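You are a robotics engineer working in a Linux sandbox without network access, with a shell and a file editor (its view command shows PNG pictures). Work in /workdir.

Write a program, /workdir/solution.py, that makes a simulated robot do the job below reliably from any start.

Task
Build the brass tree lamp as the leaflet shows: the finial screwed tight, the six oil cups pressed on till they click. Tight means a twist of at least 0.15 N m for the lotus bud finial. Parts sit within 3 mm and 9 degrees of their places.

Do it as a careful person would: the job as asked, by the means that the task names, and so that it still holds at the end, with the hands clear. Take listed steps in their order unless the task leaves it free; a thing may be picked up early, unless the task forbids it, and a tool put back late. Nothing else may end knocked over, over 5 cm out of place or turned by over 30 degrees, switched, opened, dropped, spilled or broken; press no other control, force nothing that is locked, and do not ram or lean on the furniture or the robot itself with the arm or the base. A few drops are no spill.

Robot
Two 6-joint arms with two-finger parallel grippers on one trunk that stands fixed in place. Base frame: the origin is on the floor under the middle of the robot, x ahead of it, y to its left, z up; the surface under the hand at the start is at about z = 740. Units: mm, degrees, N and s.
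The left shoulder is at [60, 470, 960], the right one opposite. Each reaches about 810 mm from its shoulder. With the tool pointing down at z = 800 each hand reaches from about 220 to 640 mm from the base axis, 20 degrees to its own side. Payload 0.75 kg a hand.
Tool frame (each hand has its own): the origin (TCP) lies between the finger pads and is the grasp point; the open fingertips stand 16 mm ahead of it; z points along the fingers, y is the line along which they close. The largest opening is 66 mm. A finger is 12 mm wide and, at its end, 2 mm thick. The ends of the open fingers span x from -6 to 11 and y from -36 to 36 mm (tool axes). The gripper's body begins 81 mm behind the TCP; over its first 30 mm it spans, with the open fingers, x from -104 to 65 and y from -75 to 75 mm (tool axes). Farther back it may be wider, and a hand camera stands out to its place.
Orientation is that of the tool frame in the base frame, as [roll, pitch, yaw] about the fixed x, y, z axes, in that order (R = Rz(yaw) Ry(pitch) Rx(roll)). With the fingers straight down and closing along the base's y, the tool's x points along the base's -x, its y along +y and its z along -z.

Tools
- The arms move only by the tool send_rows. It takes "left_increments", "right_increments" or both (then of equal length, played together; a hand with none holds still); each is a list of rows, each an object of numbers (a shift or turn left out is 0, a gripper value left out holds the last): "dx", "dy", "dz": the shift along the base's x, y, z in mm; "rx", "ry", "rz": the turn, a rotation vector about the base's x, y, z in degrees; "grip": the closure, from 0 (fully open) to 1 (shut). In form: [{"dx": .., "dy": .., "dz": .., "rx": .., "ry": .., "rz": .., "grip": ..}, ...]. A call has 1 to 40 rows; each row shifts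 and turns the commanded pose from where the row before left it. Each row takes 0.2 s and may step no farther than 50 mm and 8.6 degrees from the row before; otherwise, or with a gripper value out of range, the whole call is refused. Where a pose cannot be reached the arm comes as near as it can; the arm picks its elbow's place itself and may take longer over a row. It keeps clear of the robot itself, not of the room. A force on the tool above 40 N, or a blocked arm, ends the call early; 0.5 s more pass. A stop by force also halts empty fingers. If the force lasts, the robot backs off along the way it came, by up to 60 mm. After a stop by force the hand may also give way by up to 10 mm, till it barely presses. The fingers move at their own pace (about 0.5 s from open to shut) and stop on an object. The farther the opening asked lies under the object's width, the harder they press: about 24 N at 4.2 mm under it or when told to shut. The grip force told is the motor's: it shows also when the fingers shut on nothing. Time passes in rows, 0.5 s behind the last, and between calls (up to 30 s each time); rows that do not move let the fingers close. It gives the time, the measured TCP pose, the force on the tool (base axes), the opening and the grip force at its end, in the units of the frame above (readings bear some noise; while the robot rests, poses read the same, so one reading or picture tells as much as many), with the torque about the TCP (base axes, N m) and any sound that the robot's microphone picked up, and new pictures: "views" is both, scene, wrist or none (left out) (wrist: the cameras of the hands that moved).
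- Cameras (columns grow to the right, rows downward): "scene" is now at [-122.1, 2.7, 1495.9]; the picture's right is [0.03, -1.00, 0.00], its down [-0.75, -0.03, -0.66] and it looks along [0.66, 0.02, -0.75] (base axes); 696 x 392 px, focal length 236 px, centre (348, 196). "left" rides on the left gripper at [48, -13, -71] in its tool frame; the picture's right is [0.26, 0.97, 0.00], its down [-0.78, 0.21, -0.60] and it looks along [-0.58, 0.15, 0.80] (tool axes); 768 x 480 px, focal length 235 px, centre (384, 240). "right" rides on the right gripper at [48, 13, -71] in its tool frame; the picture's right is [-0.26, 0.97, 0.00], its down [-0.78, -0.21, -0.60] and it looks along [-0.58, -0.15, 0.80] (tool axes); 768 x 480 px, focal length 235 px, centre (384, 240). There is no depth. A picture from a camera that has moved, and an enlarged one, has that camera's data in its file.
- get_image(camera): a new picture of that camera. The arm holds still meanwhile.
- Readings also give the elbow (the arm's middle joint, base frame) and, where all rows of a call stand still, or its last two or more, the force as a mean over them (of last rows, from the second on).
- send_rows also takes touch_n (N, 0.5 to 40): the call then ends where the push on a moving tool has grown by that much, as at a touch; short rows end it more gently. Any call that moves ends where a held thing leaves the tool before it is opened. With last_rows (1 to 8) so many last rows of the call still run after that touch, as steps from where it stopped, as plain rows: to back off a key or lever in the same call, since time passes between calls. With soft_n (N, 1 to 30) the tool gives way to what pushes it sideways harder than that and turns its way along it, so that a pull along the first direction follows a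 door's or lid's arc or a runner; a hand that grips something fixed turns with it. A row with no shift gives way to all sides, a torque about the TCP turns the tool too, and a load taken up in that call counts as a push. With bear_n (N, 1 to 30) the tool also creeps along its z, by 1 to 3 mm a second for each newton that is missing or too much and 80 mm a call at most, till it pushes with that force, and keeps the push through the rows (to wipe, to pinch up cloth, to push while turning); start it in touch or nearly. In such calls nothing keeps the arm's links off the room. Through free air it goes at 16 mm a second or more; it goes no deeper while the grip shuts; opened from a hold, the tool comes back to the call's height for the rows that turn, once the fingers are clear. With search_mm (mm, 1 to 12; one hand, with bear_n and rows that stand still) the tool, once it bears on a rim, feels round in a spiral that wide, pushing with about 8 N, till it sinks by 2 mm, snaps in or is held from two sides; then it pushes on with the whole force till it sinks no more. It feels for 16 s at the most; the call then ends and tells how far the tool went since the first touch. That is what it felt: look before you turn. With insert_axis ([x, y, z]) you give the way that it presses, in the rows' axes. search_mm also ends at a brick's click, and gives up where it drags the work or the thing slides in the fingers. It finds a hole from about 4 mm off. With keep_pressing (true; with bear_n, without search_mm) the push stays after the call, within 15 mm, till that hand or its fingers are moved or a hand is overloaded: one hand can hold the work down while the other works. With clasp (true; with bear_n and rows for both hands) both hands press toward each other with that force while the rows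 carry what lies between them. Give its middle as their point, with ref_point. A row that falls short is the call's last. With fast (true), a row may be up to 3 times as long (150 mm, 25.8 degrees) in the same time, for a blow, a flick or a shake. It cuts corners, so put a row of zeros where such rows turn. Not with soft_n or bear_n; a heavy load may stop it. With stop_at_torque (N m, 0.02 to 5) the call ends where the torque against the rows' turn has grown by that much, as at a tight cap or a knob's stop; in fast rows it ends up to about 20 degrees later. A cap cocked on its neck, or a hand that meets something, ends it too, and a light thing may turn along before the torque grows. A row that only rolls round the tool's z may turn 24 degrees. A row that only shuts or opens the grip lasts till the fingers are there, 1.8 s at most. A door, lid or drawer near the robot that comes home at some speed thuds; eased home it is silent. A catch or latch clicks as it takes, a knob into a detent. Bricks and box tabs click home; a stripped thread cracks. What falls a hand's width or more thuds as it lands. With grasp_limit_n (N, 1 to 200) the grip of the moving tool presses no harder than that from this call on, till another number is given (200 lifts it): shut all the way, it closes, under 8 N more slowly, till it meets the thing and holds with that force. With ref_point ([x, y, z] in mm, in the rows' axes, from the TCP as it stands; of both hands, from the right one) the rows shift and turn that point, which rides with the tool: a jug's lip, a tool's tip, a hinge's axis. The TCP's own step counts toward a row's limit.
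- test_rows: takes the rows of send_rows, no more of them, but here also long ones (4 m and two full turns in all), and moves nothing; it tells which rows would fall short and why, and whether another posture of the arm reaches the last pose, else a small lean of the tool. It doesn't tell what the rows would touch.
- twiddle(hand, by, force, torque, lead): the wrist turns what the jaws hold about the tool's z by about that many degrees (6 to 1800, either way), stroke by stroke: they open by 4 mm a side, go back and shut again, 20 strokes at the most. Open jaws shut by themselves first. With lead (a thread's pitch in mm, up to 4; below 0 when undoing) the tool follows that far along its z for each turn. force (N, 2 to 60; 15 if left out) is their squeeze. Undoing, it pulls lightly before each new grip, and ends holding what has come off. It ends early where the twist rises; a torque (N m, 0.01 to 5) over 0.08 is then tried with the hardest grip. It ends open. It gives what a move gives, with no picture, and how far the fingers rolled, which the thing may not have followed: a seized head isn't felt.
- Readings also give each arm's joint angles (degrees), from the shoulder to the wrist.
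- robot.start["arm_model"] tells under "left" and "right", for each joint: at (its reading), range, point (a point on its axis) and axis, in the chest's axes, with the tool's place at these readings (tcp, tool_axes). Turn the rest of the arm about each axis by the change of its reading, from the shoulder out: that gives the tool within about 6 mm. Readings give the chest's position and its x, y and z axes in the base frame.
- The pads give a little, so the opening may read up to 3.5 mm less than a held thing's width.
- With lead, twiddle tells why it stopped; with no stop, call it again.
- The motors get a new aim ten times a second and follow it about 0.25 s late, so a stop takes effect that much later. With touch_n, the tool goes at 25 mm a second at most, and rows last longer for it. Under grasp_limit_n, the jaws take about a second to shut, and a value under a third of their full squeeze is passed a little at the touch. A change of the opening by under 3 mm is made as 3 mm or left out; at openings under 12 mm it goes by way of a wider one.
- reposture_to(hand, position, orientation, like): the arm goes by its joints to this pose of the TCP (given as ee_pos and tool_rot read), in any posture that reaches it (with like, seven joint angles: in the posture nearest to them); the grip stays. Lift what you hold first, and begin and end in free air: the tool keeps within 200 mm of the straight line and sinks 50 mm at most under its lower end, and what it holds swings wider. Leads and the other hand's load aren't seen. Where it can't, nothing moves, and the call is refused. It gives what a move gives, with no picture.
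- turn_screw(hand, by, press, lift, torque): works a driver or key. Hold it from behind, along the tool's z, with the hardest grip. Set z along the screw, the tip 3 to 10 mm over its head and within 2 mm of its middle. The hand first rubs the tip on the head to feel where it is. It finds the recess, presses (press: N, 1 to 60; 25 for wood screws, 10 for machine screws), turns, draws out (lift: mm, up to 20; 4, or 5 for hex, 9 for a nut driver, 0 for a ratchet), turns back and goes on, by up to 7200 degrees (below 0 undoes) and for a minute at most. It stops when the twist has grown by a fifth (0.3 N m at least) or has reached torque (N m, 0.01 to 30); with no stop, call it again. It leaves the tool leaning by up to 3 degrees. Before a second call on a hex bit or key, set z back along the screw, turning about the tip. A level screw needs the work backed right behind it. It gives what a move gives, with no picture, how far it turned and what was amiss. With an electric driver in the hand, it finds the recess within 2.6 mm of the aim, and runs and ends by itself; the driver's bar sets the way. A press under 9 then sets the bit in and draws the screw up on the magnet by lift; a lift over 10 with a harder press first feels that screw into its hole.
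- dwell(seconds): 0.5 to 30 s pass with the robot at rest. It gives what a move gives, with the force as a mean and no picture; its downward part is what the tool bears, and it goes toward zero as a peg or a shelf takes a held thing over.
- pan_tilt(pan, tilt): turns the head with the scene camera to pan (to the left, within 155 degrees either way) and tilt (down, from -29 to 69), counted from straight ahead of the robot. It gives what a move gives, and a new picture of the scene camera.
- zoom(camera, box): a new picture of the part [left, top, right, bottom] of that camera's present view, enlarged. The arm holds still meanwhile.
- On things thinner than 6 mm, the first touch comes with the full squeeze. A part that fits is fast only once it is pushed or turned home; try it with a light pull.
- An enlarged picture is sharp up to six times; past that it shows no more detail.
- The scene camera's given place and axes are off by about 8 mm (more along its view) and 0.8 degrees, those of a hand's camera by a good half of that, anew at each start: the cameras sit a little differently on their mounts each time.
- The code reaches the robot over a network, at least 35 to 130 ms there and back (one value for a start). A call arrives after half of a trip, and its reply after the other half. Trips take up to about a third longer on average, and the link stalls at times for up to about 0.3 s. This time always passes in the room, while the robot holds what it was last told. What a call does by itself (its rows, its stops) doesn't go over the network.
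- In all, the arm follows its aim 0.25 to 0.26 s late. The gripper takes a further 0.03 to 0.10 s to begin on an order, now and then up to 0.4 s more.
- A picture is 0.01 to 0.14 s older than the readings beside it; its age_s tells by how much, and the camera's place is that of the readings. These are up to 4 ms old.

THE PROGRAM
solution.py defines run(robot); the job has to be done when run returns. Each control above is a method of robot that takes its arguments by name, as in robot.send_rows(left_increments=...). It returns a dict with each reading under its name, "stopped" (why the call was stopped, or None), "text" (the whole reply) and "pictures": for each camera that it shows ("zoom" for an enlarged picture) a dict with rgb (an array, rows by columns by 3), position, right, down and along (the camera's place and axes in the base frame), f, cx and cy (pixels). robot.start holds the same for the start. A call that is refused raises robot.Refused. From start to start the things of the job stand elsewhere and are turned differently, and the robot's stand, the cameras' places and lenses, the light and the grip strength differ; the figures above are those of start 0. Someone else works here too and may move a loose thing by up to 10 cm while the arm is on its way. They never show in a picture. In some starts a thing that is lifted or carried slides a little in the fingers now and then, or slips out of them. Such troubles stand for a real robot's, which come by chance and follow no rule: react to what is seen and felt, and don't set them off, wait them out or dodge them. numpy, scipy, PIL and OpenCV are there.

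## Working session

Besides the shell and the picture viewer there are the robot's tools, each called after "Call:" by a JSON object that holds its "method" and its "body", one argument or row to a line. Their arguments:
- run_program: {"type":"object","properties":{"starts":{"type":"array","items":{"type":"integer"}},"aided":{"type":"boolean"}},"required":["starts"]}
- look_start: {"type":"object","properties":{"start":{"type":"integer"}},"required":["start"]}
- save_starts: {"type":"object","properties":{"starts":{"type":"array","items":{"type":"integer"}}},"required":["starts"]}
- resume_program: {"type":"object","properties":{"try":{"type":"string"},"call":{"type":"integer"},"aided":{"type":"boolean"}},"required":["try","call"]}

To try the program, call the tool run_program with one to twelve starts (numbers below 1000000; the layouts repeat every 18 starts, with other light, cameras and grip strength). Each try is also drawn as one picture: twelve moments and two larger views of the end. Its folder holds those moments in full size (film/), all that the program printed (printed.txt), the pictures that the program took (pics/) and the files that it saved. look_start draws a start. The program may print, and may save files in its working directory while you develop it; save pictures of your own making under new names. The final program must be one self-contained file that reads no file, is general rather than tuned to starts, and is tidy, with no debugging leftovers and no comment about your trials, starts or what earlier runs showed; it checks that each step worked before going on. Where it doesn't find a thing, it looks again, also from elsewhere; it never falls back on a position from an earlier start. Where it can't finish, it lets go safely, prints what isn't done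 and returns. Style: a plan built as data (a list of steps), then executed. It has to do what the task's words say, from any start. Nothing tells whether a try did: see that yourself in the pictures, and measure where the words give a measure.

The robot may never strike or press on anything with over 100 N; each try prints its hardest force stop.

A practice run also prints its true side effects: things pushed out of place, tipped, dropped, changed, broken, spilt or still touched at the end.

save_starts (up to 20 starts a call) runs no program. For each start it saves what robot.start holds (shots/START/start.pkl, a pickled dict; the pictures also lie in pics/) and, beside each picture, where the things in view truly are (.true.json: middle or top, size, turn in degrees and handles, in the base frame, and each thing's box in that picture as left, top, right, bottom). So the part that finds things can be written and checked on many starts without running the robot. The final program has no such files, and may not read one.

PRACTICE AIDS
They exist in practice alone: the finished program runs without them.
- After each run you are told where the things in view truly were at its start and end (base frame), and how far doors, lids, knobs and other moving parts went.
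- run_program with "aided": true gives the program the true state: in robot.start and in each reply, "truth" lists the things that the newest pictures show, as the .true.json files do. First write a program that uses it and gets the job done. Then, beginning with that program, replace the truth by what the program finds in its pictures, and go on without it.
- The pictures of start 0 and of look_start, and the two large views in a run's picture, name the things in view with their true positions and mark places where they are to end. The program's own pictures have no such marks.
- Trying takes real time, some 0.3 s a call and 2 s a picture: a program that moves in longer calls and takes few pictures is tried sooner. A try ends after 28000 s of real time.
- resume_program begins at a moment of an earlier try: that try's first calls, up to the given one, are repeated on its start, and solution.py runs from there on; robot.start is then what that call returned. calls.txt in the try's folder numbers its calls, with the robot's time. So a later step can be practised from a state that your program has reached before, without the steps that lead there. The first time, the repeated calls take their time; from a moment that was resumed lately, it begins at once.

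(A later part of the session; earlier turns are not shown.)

View /workdir/m.png

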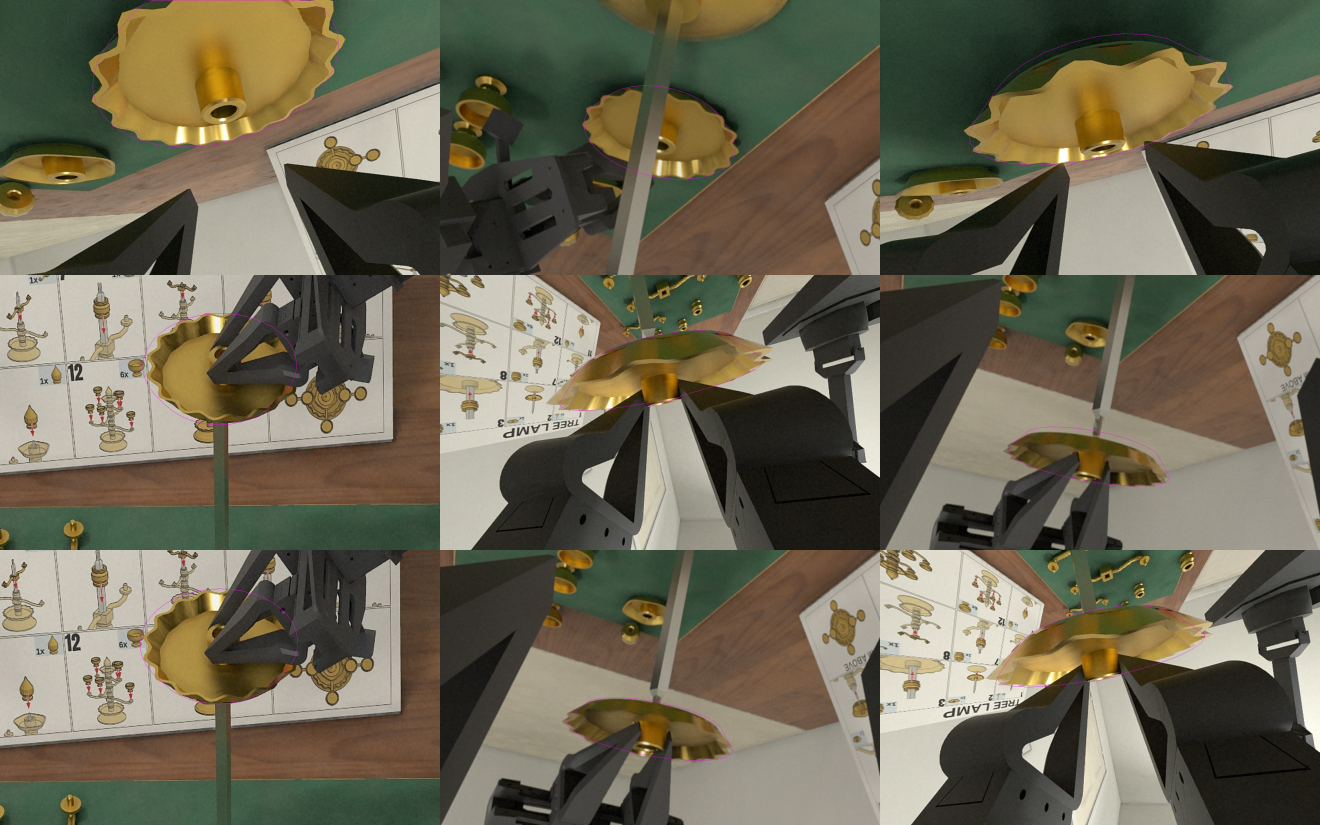

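```bash
cd /workdir && wc -l src/*.py dev/*.py && cat src/a_core.py src/b_views.py
```

```text
   153 src/a_core.py
   113 src/b_views.py
   137 src/c_calibration.py
   207 src/d_rig.py
   142 src/e_shapes.py
   226 src/f_fitting.py
   161 src/g_survey.py
   190 src/h_planning.py
   186 src/i_workshop.py
   148 src/j_skills.py
    38 dev/ba0.py
    65 dev/base.py
    40 dev/calposes.py
    17 dev/cam0.py
    47 dev/devtools.py
    26 dev/exp1.py
    12 dev/exp2.py
    18 dev/exp3.py
    18 dev/exp4.py
    20 dev/exp5.py
     5 dev/exp6.py
    18 dev/exp7.py
    35 dev/fit0.py
    18 dev/fr0.py
    65 dev/kin0.py
    28 dev/lag0.py
    15 dev/lag1.py
    12 dev/lag2.py
    15 dev/lay.py
    31 dev/proxy.py
    53 dev/sfm0.py
     4 dev/show.py
     8 dev/t1.py
     6 dev/t10.py
     5 dev/t11.py
    14 dev/t12.py
    10 dev/t13.py
     6 dev/t14.py
     4 dev/t15.py
    10 dev/t16.py
     5 dev/t17.py
    10 dev/t18.py
    10 dev/t19.py
    13 dev/t2.py
    14 dev/t3.py
     9 dev/t4.py
    16 dev/t5.py
    12 dev/t6.py
    16 dev/t7.py
    21 dev/t8.py
     7 dev/t9.py
  2459 total
from collections import Counter, namedtuple
from functools import cached_property, lru_cache

import cv2
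import numpy as np
from scipy.linalg import block_diag
from scipy.sparse.csgraph import dijkstra
from scipy.spatial import ConvexHull
from scipy.spatial.transform import Rotation

HANDS = ("left", "right")
SIDE = {"left": 1, "right": -1}
X, Y, Z = np.eye(3)


class Trouble(Exception):
    """A step did not work out."""


# ---------------------------------------------------------------- poses
# A pose is a 4 x 4 matrix; lengths are in mm and angles in degrees.

def pose(position=(0, 0, 0), rotation=np.eye(3)):
    result = np.eye(4)
    result[:3, :3], result[:3, 3] = rotation, position
    return result


def inverse(frame):
    return pose(-frame[:3, :3].T @ frame[:3, 3], frame[:3, :3].T)


def apply(frame, points):
    return np.asarray(points, float) @ frame[:3, :3].T + frame[:3, 3]


def shifted(frame, by):
    return pose(frame[:3, 3] + by, frame[:3, :3])


def turned(frame, rotation_vector, about):
    rotation = turn(rotation_vector)
    return pose(about + rotation @ (frame[:3, 3] - about), rotation @ frame[:3, :3])


def turn(rotation_vector):
    return cv2.Rodrigues(np.radians(np.asarray(rotation_vector, float)))[0]


def turn_between(start, end):
    """The rotation vector, in base axes, that takes one pose's axes to the other's."""
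    return Rotation.from_matrix(end[:3, :3] @ start[:3, :3].T).as_rotvec(degrees=True)


def length(vector):
    return float(np.linalg.norm(vector))


def unit(vectors):
    return vectors / np.maximum(np.linalg.norm(vectors, axis=-1, keepdims=True), 1e-12)


def angle(first, second):
    return float(np.degrees(np.arccos(np.clip(unit(first) @ unit(second), -1, 1))))


def bearing(vector):
    return float(np.degrees(np.arctan2(vector[1], vector[0])))


def heading(azimuth):
    return turn(Z * azimuth)[:, 0]


def wrap(degrees, period=360):
    return (degrees + period / 2) % period - period / 2


def between(start, end, count):
    """Poses on the straight way from start (left out) to end."""
    shift, rotation = end[:3, 3] - start[:3, 3], turn_between(start, end)
    return [pose(start[:3, 3] + shift * part, turn(rotation * part) @ start[:3, :3])
            for part in np.arange(1, count + 1) / count]


def tool_axes(azimuth, lean):
    """Fingers that lean from straight down toward the azimuth, with the hand camera beneath."""
    return turn(Z * azimuth) @ turn(-Y * lean) @ np.diag([-1.0, 1.0, -1.0])


# ---------------------------------------------------------------- kinematics

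UPPER_ARM, FOREARM, HAND = np.array([60.0, 0.0, 300.0]), 300.0, 199.75
WRIST_TO_TOOL = np.array([[0, 0, 1.0], [0, 1, 0], [-1, 0, 0]])


class Chain:
    """Kinematics of one arm; every joint counts about the +z, +y or +x of its link."""

    def __init__(self, hand, start):
        model = start["arm_model"][hand]
        self.shoulder = np.round(np.add(start["chest position"], model["point"][1]))
        self.signs = np.array([-1, 1, 1, -1, 1, -1.0]) if hand == "left" else np.ones(6)
        self.low, self.high = np.sort(np.delete(model["range"], 2, 0) * self.signs[:, None]).T

    def links(self, q):
        """Elbow point, wrist point and tool pose."""
        base = turn(Z * q[0])
        elbow = self.shoulder + base @ turn(Y * q[1]) @ UPPER_ARM
        forearm = base @ turn(Y * (q[1] + q[2] - 90))
        wrist = elbow + forearm[:, 0] * FOREARM
        flange = forearm @ turn(X * q[3]) @ turn(Y * q[4]) @ turn(X * q[5])
        return elbow, wrist, pose(wrist + flange[:, 0] * HAND, flange @ WRIST_TO_TOOL)

    def forward(self, q):
        return self.links(q)[2]

    def solutions(self, tool):
        """The two elbow-up postures for a tool pose, or none when it is out of reach."""
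        flange = tool[:3, :3] @ WRIST_TO_TOOL.T
        wrist = tool[:3, 3] - flange[:, 0] * HAND - self.shoulder
        out, span, upper = np.hypot(*wrist[:2]), length(wrist), length(UPPER_ARM)
        cosine = (upper ** 2 + span ** 2 - FOREARM ** 2) / (2 * upper * span)
        if abs(cosine) > 1:
            return []
        rise = np.arctan2(wrist[2], out) + np.arccos(cosine)
        droop = -np.degrees(np.arctan2(wrist[2] - upper * np.sin(rise), out - upper * np.cos(rise)))
        shoulder = 90 - np.degrees(rise + np.arctan2(UPPER_ARM[0], UPPER_ARM[2]))
        arm = [bearing(wrist), shoulder, droop + 90 - shoulder]
        rest = (turn(Z * arm[0]) @ turn(Y * droop)).T @ flange
        roll, twist = bearing([-rest[2, 0], rest[1, 0]]), bearing([rest[0, 2], rest[0, 1]])
        bend = angle(rest[:, 0], X)
        return [np.array(arm + [roll, bend, twist]),
                np.array(arm + [wrap(roll + 180), -bend, wrap(twist + 180)])]

    def nearest(self, tool, q):
        return min(self.solutions(tool), key=lambda other: np.abs(other - q).sum(), default=None)

    def refined(self, q, tool):
        """Joint readings, with their rounding evened out by the reading of the tool's pose."""
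        def miss(joints):
            here = self.forward(joints)
            return np.concatenate([(tool - here)[:3, 3] / 0.1, turn_between(here, tool) / 0.05])

        slopes = np.column_stack([miss(q) - miss(q + 0.01 * one) for one in np.eye(6)]) / 0.01
        return q + np.linalg.solve(slopes.T @ slopes + np.eye(6) / 0.05 ** 2, slopes.T @ miss(q))

    def comfortable(self, q):
        """Whether joint angles keep off the limits, the stretched elbow and the wrist's dead point."""
        return bool(np.all(q > self.low + 8) and np.all(q < self.high - 8) and 17 < q[4] < 108 and q[2] > 32)

    def posture(self, tool):
        return next((q for q in self.solutions(tool)[:1] if self.comfortable(q)), None)


# ---------------------------------------------------------------- pictures

TABLE, MAT = 740.0, 749.0
TABLE_AREA = np.array([[220.0, -620.0], [800.0, 620.0]])


class View:
    """A picture with the camera's pose as read (given) and as calibrated (frame)."""

    def __init__(self, camera, picture, gains, q=None):
        self.camera, self.q, self.robot = camera, q, []
        self.rgb = cv2.transform(np.ascontiguousarray(picture["rgb"], np.uint8), np.diag(gains))
        self.size = np.array(self.rgb.shape[1::-1])
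        self.focal, self.centre = picture["f"], np.array([picture["cx"], picture["cy"]])
        axes = np.column_stack([picture["right"], picture["down"], picture["along"]])
        self.given = self.frame = pose(picture["position"], Rotation.from_matrix(axes).as_matrix())

    @property
    def eye(self):
        return self.frame[:3, 3]

    @cached_property
    def brass(self):
        return np.uint8(255 * brassiness(smooth(self.rgb, 0.7)))

    def shows(self, point, radius):
        depth = self.depth(point)
        return depth > 25 and bool(self.inside(self.project(point), -0.5 * radius * self.focal / depth))

    def hides(self, point):
        """Whether the robot stands between the camera and a point."""
        ray = np.linspace(self.eye + 15 * unit(point - self.eye), point, 120)
        return any(body.shape.distances(apply(inverse(body.frame), ray)).min() < 0 for body in self.robot)

    def depth(self, points):
        return (points - self.eye) @ self.frame[:3, 2]

    def project(self, points):
        local = (points - self.eye) @ self.frame[:3, :3]
        return local[..., :2] / np.maximum(local[..., 2:], 1.0) * self.focal + self.centre

    def rays(self, pixels):
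        flat = (pixels - self.centre) / self.focal
        return flat @ self.frame[:3, :2].T + self.frame[:3, 2]

    def hit(self, pixels, height):
        """Where the rays through these pixels meet a level plane."""
        rays = self.rays(pixels)
        return self.eye + rays * ((height - self.eye[2]) / rays[..., 2])[..., None]

    def inside(self, pixels, margin=0):
        return np.all((pixels >= margin) & (pixels <= self.size - margin), axis=-1)

    def sample(self, image, pixels):
        spots = (pixels - 0.5).astype(np.float32)
        return cv2.remap(image, spots[..., 0], spots[..., 1], cv2.INTER_LINEAR)


def smooth(image, sigma):
    return cv2.GaussianBlur(image.astype(np.float32), (0, 0), sigma)


def table_points(step, height):
    rows, columns = np.indices(((TABLE_AREA[1] - TABLE_AREA[0]) / step).astype(int))
    return np.dstack([TABLE_AREA[0, 0] + rows * step, TABLE_AREA[0, 1] + columns * step,
                      np.full(rows.shape, height)])


def top_view(views, points, coarsest):
    """Colours of the table at a grid of points, blended from the views that show them sharply enough."""
    step = length(points[0, 1, :2] - points[0, 0, :2])
    total, weight = np.zeros(points.shape, np.float32), np.zeros(points.shape[:2], np.float32)
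    for view in views:
        pixels = view.project(points)
        offset = points - view.eye
        grain = np.linalg.norm(offset, axis=-1) * view.depth(points) / -offset[..., 2] / view.focal
        good = view.inside(pixels, 2) & (grain > 0) & (grain < coarsest)
        if good.any():
            blur = max(0.3, 0.4 * step / np.median(grain[good]))
            colours = view.sample(smooth(view.rgb, blur), pixels)
            fade = good * np.minimum(pixels, view.size - pixels).min(axis=-1).astype(np.float32)
            total += colours * fade[..., None]
            weight += fade
    return total / np.maximum(weight, 1e-6)[..., None]


def tints(rgb):
    """Logarithms of red over green and of blue over green."""
    logs = np.log(rgb.astype(np.float32) + 2)
    return logs[..., 0] - logs[..., 1], logs[..., 2] - logs[..., 1]


def white_balance(pictures):
    """Gains that give the felt of the mat the same colour in every camera."""
    pixels = np.concatenate([cv2.blur(rgb, (3, 3))[::3, ::3].reshape(-1, 3) for rgb in pictures])
    red, blue = tints(pixels)
    felt = (red < -0.2) & (blue > -0.6) & (pixels[:, 1] > 35)
    if felt.sum() < 100:
        return np.ones(3, np.float32)
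    return np.exp([-0.4 - np.median(red[felt]), 0, -0.32 - np.median(blue[felt])]).astype(np.float32)


def felt_and_wood(rgb):
    red, blue = tints(rgb)
    plain = (blue > -0.62) & (rgb[..., 1] > 20)
    return plain & (red < -0.22), plain & (red > 0.17) & (red > -0.65 * blue)


def grown(mask, pixels):
    size = 2 * int(round(pixels)) + 1
    return cv2.dilate(mask.astype(np.uint8), cv2.getStructuringElement(cv2.MORPH_ELLIPSE, (size, size))) > 0
```

```bash
cd /workdir && cat src/c_calibration.py src/d_rig.py
```

```text
# ---------------------------------------------------------------- calibration
# The joints read a little off and the cameras sit a little off their mounts. Both are found by
# laying the hand cameras' pictures of the table over those of the scene camera.

JOINT_DOUBT = np.array([1.0, 0.5, 0.5, 3.0, 3.0, 3.0])
MOUNT_DOUBT = np.array([5.0, 5.0, 7.0, 0.6, 0.6, 0.6])
MATCH_LEVELS = (  # mm a pixel, pixels a patch, pixels searched, what is compared
    (6.0, 24, 12, "colour"), (4.0, 24, 5, "colour"), (2.5, 24, 3, "colour"),
    (1.5, 28, 4, "grain"), (1.2, 32, 2, "grain"))


def nudge(values):
    return pose(values[:3], turn(values[3:]))


def match_image(rgb, kind, allowed):
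    """What is compared in a top view, without its slow changes, and where that is valid."""
    felt, wood = felt_and_wood(rgb)
    if kind == "colour":
        red, blue = tints(rgb)
        valid, image = ~grown((np.abs(red) < 0.17) & (blue > -0.25), 1), felt
    else:
        valid, image = allowed & ~grown(~cv2.medianBlur(np.uint8(felt | wood), 3).astype(bool), 4), \
            np.log(rgb.sum(axis=-1) + 10)
    fine, coarse = [smooth(image * valid, sigma) / (smooth(valid, sigma) + 1e-4) for sigma in (0.9, 4)]
    return (fine - coarse) * valid, valid


def patch_shifts(image, valid, reference, reference_valid, patch, reach):
    """For patches of a top view: their middle, their shift to the reference, and its weight."""
    usable = valid & ~grown(~reference_valid, min(reach, 2))
    image = image * usable
    share = cv2.blur(usable.astype(np.float32), (patch, patch), anchor=(0, 0))
    energy = image ** 2
    for row in range(reach, image.shape[0] - patch - reach, patch * 2 // 3):
        for column in range(reach, image.shape[1] - patch - reach, patch * 2 // 3):
            window = np.s_[row:row + patch, column:column + patch]
            if share[row, column] < 0.4 or energy[window].mean() < 1e-5:
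                continue
            around = reference[row - reach:row + patch + reach, column - reach:column + patch + reach]
            norm = cv2.matchTemplate(around ** 2, usable[window].astype(np.float32), cv2.TM_CCORR)
            score = cv2.matchTemplate(around, image[window], cv2.TM_CCORR)
            score /= np.sqrt(np.maximum(norm, 1e-4) * energy[window].sum())
            i, j = np.unravel_index(score.argmax(), score.shape)
            if score[i, j] < 0.6 or not (0 < i < 2 * reach and 0 < j < 2 * reach):
                continue
            s = score[i - 1:i + 2, j - 1:j + 2].astype(float)
            cross = (s[0, 2] + s[2, 0] - s[0, 0] - s[2, 2]) / 4
            sharp, axes = np.linalg.eigh([[2 * s[1, 1] - s[0, 1] - s[2, 1], cross],
                                          [cross, 2 * s[1, 1] - s[1, 0] - s[1, 2]]])
            slope = np.array([s[2, 1] - s[0, 1], s[1, 2] - s[1, 0]]) / 2
            shift = np.array([i, j]) - reach + axes @ (slope @ axes / np.maximum(sharp, 0.02))
            weight = np.sqrt(np.maximum(sharp - 0.02, 0) * 30 / (1.1 - s[1, 1]))[:, None] * axes.T
            middle = np.indices((patch, patch)).reshape(2, -1) @ energy[window].ravel() / energy[window].sum()
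            yield (middle + [row, column]).round().astype(int), shift, weight


class Calibration:
    """Offsets of the joints and of the three cameras."""

    def __init__(self, chains):
        self.chains = chains
        self.joints = {hand: np.zeros(6) for hand in HANDS}
        self.mounts = {camera: np.zeros(6) for camera in HANDS + ("scene",)}

    def tool(self, hand, q):
        """The tool's true pose at these joint readings."""
        return self.chains[hand].forward(q + self.joints[hand])

    def correct(self, view):
        view.frame = view.given @ nudge(self.mounts[view.camera])
        if view.camera in HANDS:
            view.tool = self.tool(view.camera, view.q)
            view.frame = view.tool @ inverse(self.chains[view.camera].forward(view.q)) @ view.frame
        return view

    def fit(self, scene_views, hand_views):
        """Returns, for each hand, how many of its pictures agree closely with the scene camera's."""
        for step, patch, reach, kind in MATCH_LEVELS:
            points = table_points(step, MAT)
            allowed = np.ones(points.shape[:2], bool)
            if kind == "grain":
                mat = cv2.fillConvexPoly(np.zeros(allowed.shape, np.uint8), cv2.boxPoints(
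                    mat_box(top_view(scene_views, points, 4 * step))).round().astype(int), 1) > 0
                points[..., 2] = np.where(mat, MAT, TABLE)
                allowed = ~(grown(mat, 12 / step) & grown(~mat, 6 / step))
            reference = match_image(top_view(scene_views, points, 4 * step), kind, allowed)
            matches = []
            for view in hand_views:
                image = match_image(top_view([view], points, 2.2 * step), kind, allowed)
                found = list(patch_shifts(*image, *reference, patch, reach))
                if found:
                    cells, shifts, weights = map(np.array, zip(*found))
                    spots = points[cells[:, 0], cells[:, 1]]
                    there = spots + np.pad(shifts * step, ((0, 0), (0, 1)))
                    matches.append((view, view.project(spots), scene_views[0].project(there),
                                    spots[:, 2], weights / step))
            misses = self.solve(scene_views[0], matches, kind == "grain")
            for view in scene_views + hand_views:
                self.correct(view)
            if DEBUG: print(step,kind,[len(m) for m in misses],np.median(np.concatenate(misses)),np.mean(np.concatenate(misses)<2),*self.joints.values(),*self.mounts.values(),sep='\n  ' if DEBUG>1 else ' ')
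        return {hand: sum(match[0].camera == hand and (miss < 2).sum() >= 5
                          for match, miss in zip(matches, misses)) for hand in HANDS}

    def solve(self, scene, matches, fine):
        unknowns = list(self.joints.values()) + list(self.mounts.values())
        doubt = np.concatenate([JOINT_DOUBT] * 2 + [MOUNT_DOUBT] * 2 + [MOUNT_DOUBT * 1.5])

        def misses(values):
            for unknown, six in zip(unknowns, values.reshape(-1, 6)):
                unknown[:] = six
            self.correct(scene)
            return [np.einsum("nij,nj->ni", weights, (self.correct(view).hit(pixels, heights)
                                                      - scene.hit(scene_pixels, heights))[:, :2])
                    for view, pixels, scene_pixels, heights, weights in matches]

        values = np.concatenate(unknowns)
        for tolerance in (30, 15, 8, 5, 3, 2, 2) if not fine else (5, 3, 2, 2):
            miss = np.concatenate(misses(values))
            slopes = np.dstack([np.concatenate(misses(values + 0.01 * one)) - miss
                                for one in np.eye(len(values))]) / 0.01
            trust = (0.3 if fine else 0.03) / (1 + (miss ** 2).sum(axis=1) / tolerance ** 2) ** 2
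            normal = np.einsum("n,nia,nib->ab", trust, slopes, slopes, optimize=True) + np.diag(doubt ** -2)
            pull = np.einsum("n,nia,ni->a", trust, slopes, miss, optimize=True) + values / doubt ** 2
            values = values - np.linalg.solve(normal, pull)
        return [np.linalg.norm(miss, axis=1) for miss in misses(values)]


def mat_box(top):
    """The rectangle round the felt in a top view."""
    felt = cv2.morphologyEx(np.uint8(felt_and_wood(top)[0]), cv2.MORPH_OPEN, np.ones((5, 5)))
    _, labels, stats, _ = cv2.connectedComponentsWithStats(felt)
    areas = stats[1:, cv2.CC_STAT_AREA]
    return cv2.minAreaRect(cv2.findNonZero(np.uint8(np.isin(labels, 1 + np.flatnonzero(areas > 0.03 * areas.sum())))))
DEBUG=0


# ---------------------------------------------------------------- moving and looking

ROW_KEYS = ("dx", "dy", "dz", "rx", "ry", "rz")
SAG = np.array([0.0, 0.17, 0.09, 0.5, 0.21, 0.0])  # degrees for each N m of weight on a joint
FRICTION = np.array([0.15, 0.4, 0.38, 0.2, 0.25, 0.25])  # degrees that a joint trails its command
FRICTION_BY_LOAD = np.array([0.0, 0.08, 0.0, 0.0, 0.0, 0.0])
OPEN, LINK_RADIUS = 66.0, 42.0
PAD = np.array([3.0, 0.0, 7.0])  # the middle between the finger pads, in the tool's frame


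def along_path(path, marks):
    """Joint angles at fractional indices of a path."""
    return np.column_stack([np.interp(marks, np.arange(len(path)), joint) for joint in np.transpose(path)])


class Arm:
    """One arm's readings, and the commands that make up for its sag and friction."""

    def __init__(self, hand, start):
        self.hand, self.chain = hand, Chain(hand, start)
        self.read(start)
        self.command = self.q - self.sag_and_friction(self.q)[0]

    def read(self, reply):
        axes = Rotation.from_euler("xyz", reply[self.hand + "_tool_rot"], degrees=True).as_matrix()
        told = np.delete(reply[self.hand + "_joint angles"], 2) * self.chain.signs
        self.q = self.chain.refined(told, pose(reply[self.hand + "_ee_pos"], axes))
        self.width = reply[self.hand + "_gripper_width"]

    def sag_and_friction(self, q, push=0.0):
        """How far the joints give under their load, while the tool pushes down by so many newtons."""
        elbow, wrist, tool = self.chain.links(q)
        shoulder, across = self.chain.shoulder, heading(q[0] + 90)
        masses = ((1, 0.8, shoulder + 0.7 * (elbow - shoulder)), (2, 0.73, elbow + 0.62 * (wrist - elbow)),
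                  (4, 0.97, apply(tool, [-15, 0, -117])), (5, -push / 9.81, apply(tool, PAD)))
        along = unit(wrist - elbow)
        joints = ((Z, shoulder), (across, shoulder), (across, elbow), (along, wrist),
                  (turn(along * q[3]) @ across, wrist), (tool[:3, 2], wrist))
        load = np.array([sum(np.cross(place - point, -Z * mass * 0.00981) @ axis
                             for last, mass, place in masses if last >= joint)
                         for joint, (axis, point) in enumerate(joints)])
        return SAG * load, FRICTION + FRICTION_BY_LOAD * np.abs(load)

    def commands(self, path, push):
        """Commands that bring the readings along a path of joint angles."""
        sag, band = self.sag_and_friction(self.q)
        here, play = self.q, np.clip(self.command - self.q + sag, -band, band)
        for q in path:
            sag, band = self.sag_and_friction(q, push)
            here, play = q, np.clip(play + (q - here) * 12, -band, band)
            yield q - sag + play

    def rows(self, commands):
        aims = [self.chain.forward(q) for q in [self.command] + commands]
        return [dict(zip(ROW_KEYS, np.concatenate([b[:3, 3] - a[:3, 3], turn_between(a, b)]).tolist()))
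                for a, b in zip(aims, aims[1:])]

    def learn(self):
        """Takes what friction can't explain of the miss, after a move in free air, for a lasting error."""
        sag, band = self.sag_and_friction(self.q)
        self.command = self.q - sag + np.clip(self.command - self.q + sag, -band, band)


class Rig:
    """The robot, with poses and pictures put right by the calibration."""

    def __init__(self, robot):
        self.robot, self.heard = robot, ""
        self.arms = {hand: Arm(hand, robot.start) for hand in HANDS}
        self.calibration = Calibration({hand: arm.chain for hand, arm in self.arms.items()})
        self.gains = {camera: white_balance([picture["rgb"]])
                      for camera, picture in robot.start["pictures"].items()}
        self.lenses = {camera: self.view(camera, picture)
                       for camera, picture in robot.start["pictures"].items()}
        self.mounts = {hand: inverse(arm.chain.forward(arm.q)) @ self.lenses[hand].given
                       for hand, arm in self.arms.items()}

    def call(self, control, **arguments):
        reply = getattr(self.robot, control)(**arguments)
        self.heard += str(reply.get("heard", ""))
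        if "left_ee_pos" in reply:
            for arm in self.arms.values():
                arm.read(reply)
        return reply

    def joints(self, hand):
        return self.arms[hand].q + self.calibration.joints[hand]

    def tool(self, hand):
        return self.arms[hand].chain.forward(self.joints(hand))

    def mount(self, hand):
        """The hand camera's pose in the tool's frame."""
        return self.mounts[hand] @ nudge(self.calibration.mounts[hand])

    def view(self, camera, picture):
        q = self.arms[camera].q if camera in HANDS else None
        view = self.calibration.correct(View(camera, picture, self.gains[camera], q))
        view.robot = [body for hand in HANDS for body in self.bodies(hand)]
        return view

    def bodies(self, hand, q=None):
        """The gripper and the links of an arm, as they stand or at given joint angles."""
        arm = self.arms[hand]
        elbow, wrist, tool = arm.chain.links(self.joints(hand) if q is None else q)
        links = Shape([tube(arm.chain.shoulder, elbow, LINK_RADIUS), tube(elbow, wrist, LINK_RADIUS)], spacing=20.0)
        return [Thing("gripper", tool, gripper(hand, round(arm.width))), Thing("links", np.eye(4), links)]

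    def look(self, camera):
        return self.view(camera, self.call("get_image", camera=camera)["pictures"][camera])

    def turn_head(self, pan, tilt):
        self.lenses["scene"] = self.view("scene", self.call("pan_tilt", pan=pan, tilt=tilt)["pictures"]["scene"])

    def lens(self, camera):
        """A view from where the camera is now, to aim with; its picture is an old one."""
        lens = self.lenses[camera]
        lens.robot = [body for hand in HANDS for body in self.bodies(hand)]
        if camera in HANDS:
            lens.frame = self.tool(camera) @ self.mount(camera)
            return lens
        return self.calibration.correct(lens)

    def zoom(self, camera, points, margin):
        """An enlarged picture of these points and a margin round them; None where they are out of sight."""
        lens = self.lens(camera)
        depth, pixels = lens.depth(points).min(), lens.project(points)
        low, high = pixels.min(axis=0), pixels.max(axis=0)
        if depth < 20 or not lens.inside((low + high) / 2, 5):
            return None
        share = np.clip(((high - low + 2 * margin * lens.focal / depth) / lens.size).max(), 1 / 6, 0.99)
        corner = np.clip((low + high - share * lens.size) / 2, 0, (1 - share) * lens.size)
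        box = np.concatenate([corner, corner + share * lens.size]).tolist()
        return self.view(camera, self.call("zoom", camera=camera, box=box)["pictures"]["zoom"])

    def play(self, paths, rest=1, touching=False, push=0.0, **options):
        """Takes the arms along paths of true joint angles, a row for each; returns the last reply."""
        count, commands = max(map(len, paths.values())) + rest, {}
        for hand, path in paths.items():
            path = np.array(list(path) + [path[-1]] * (count - len(path))) - self.calibration.joints[hand]
            commands[hand] = np.array([self.arms[hand].command] + list(self.arms[hand].commands(path, push)))
        longest = np.max([[max(length([row[key] for key in ROW_KEYS[:3]]) / 45,
                               length([row[key] for key in ROW_KEYS[3:]]) / 7.8)
                           for row in self.arms[hand].rows(list(commands[hand][1:]))] for hand in paths], axis=0)
        marks = np.concatenate([row + np.arange(1, int(size) + 2) / (int(size) + 1) for row, size in enumerate(longest)])
        for first in range(0, len(marks), 40):
            batch = {hand: list(along_path(commands[hand], marks[first:first + 40])) for hand in paths}
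            reply = self.call("send_rows", **options,
                              **{hand + "_increments": self.arms[hand].rows(batch[hand]) for hand in paths})
            for hand in paths:
                self.arms[hand].command = self.arms[hand].q if reply["stopped"] else batch[hand][-1]
            if reply["stopped"]:
                return reply
        for hand in paths if not touching and not push else ():
            self.arms[hand].learn()
        return reply

    def sweep(self, hand, corners, pace=1.0):
        """Rows along straight lines in joint space, starting and ending gently."""
        corners = np.array([self.joints(hand)] + list(corners))
        fine = np.concatenate([np.linspace(a, b, 20, endpoint=False) for a, b in zip(corners, corners[1:])]
                              + [corners[-1:]])
        tools = [self.arms[hand].chain.forward(q) for q in fine]
        rows = np.cumsum([1e-9] + [max(length(b[:3, 3] - a[:3, 3]) / 30, length(turn_between(a, b)) / 6.0, 1e-9)
                                   for a, b in zip(tools, tools[1:])]) / pace
        steps = np.ones(int(rows[-1]) + 2)
        steps[[0, -1]] = 0.5
        marks = np.cumsum(steps) / steps.sum() * rows[-1]
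        return along_path(fine, np.interp(marks, rows, np.arange(len(fine))))

    def line(self, hand, goal, step=12.0):
        """Rows along the straight line to a tool pose."""
        start, q, path = self.tool(hand), self.joints(hand), []
        count = max(length(goal[:3, 3] - start[:3, 3]) / step, length(turn_between(start, goal)) / 5)
        for tool in between(start, goal, int(count) + 1):
            q = self.arms[hand].chain.nearest(tool, q)
            if q is None:
                raise Trouble("a pose is out of reach")
            path.append(q)
        return path

    def move(self, paths, **options):
        reply = self.play(paths, **options)
        if reply["stopped"]:
            raise Trouble(reply["stopped"])

    def slide(self, hand, goal, step=12.0, **options):
        """Goes straight to a tool pose; returns by how much the tool is off it."""
        self.move({hand: self.line(hand, goal, step)}, **options)
        if DEBUG: print('     slide',(self.tool(hand)-goal)[:3,3].round(1),turn_between(goal,self.tool(hand)).round(1),options,self.heard[-20:])
        return self.tool(hand)[:3, 3] - goal[:3, 3]

    def settle(self, hand, goal, within=0.8, tries=5):
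        """Goes straight to a tool pose, and corrects until the readings are there."""
        for _ in range(tries):
            miss = self.slide(hand, goal, 8.0, rest=2)
            if length(miss) < within and length(turn_between(self.tool(hand), goal)) < 0.4 + within:
                break

    def grip(self, hand, width, **options):
        """Opens or shuts the fingers to a width; returns the opening that they come to."""
        rows = [{"grip": float(np.clip(1 - width / OPEN, 0, 1))}, {"dx": 0.0}]
        if self.call("send_rows", **{hand + "_increments": rows}, **options)["stopped"]:
            self.arms[hand].command = self.arms[hand].q
        return self.arms[hand].width
```

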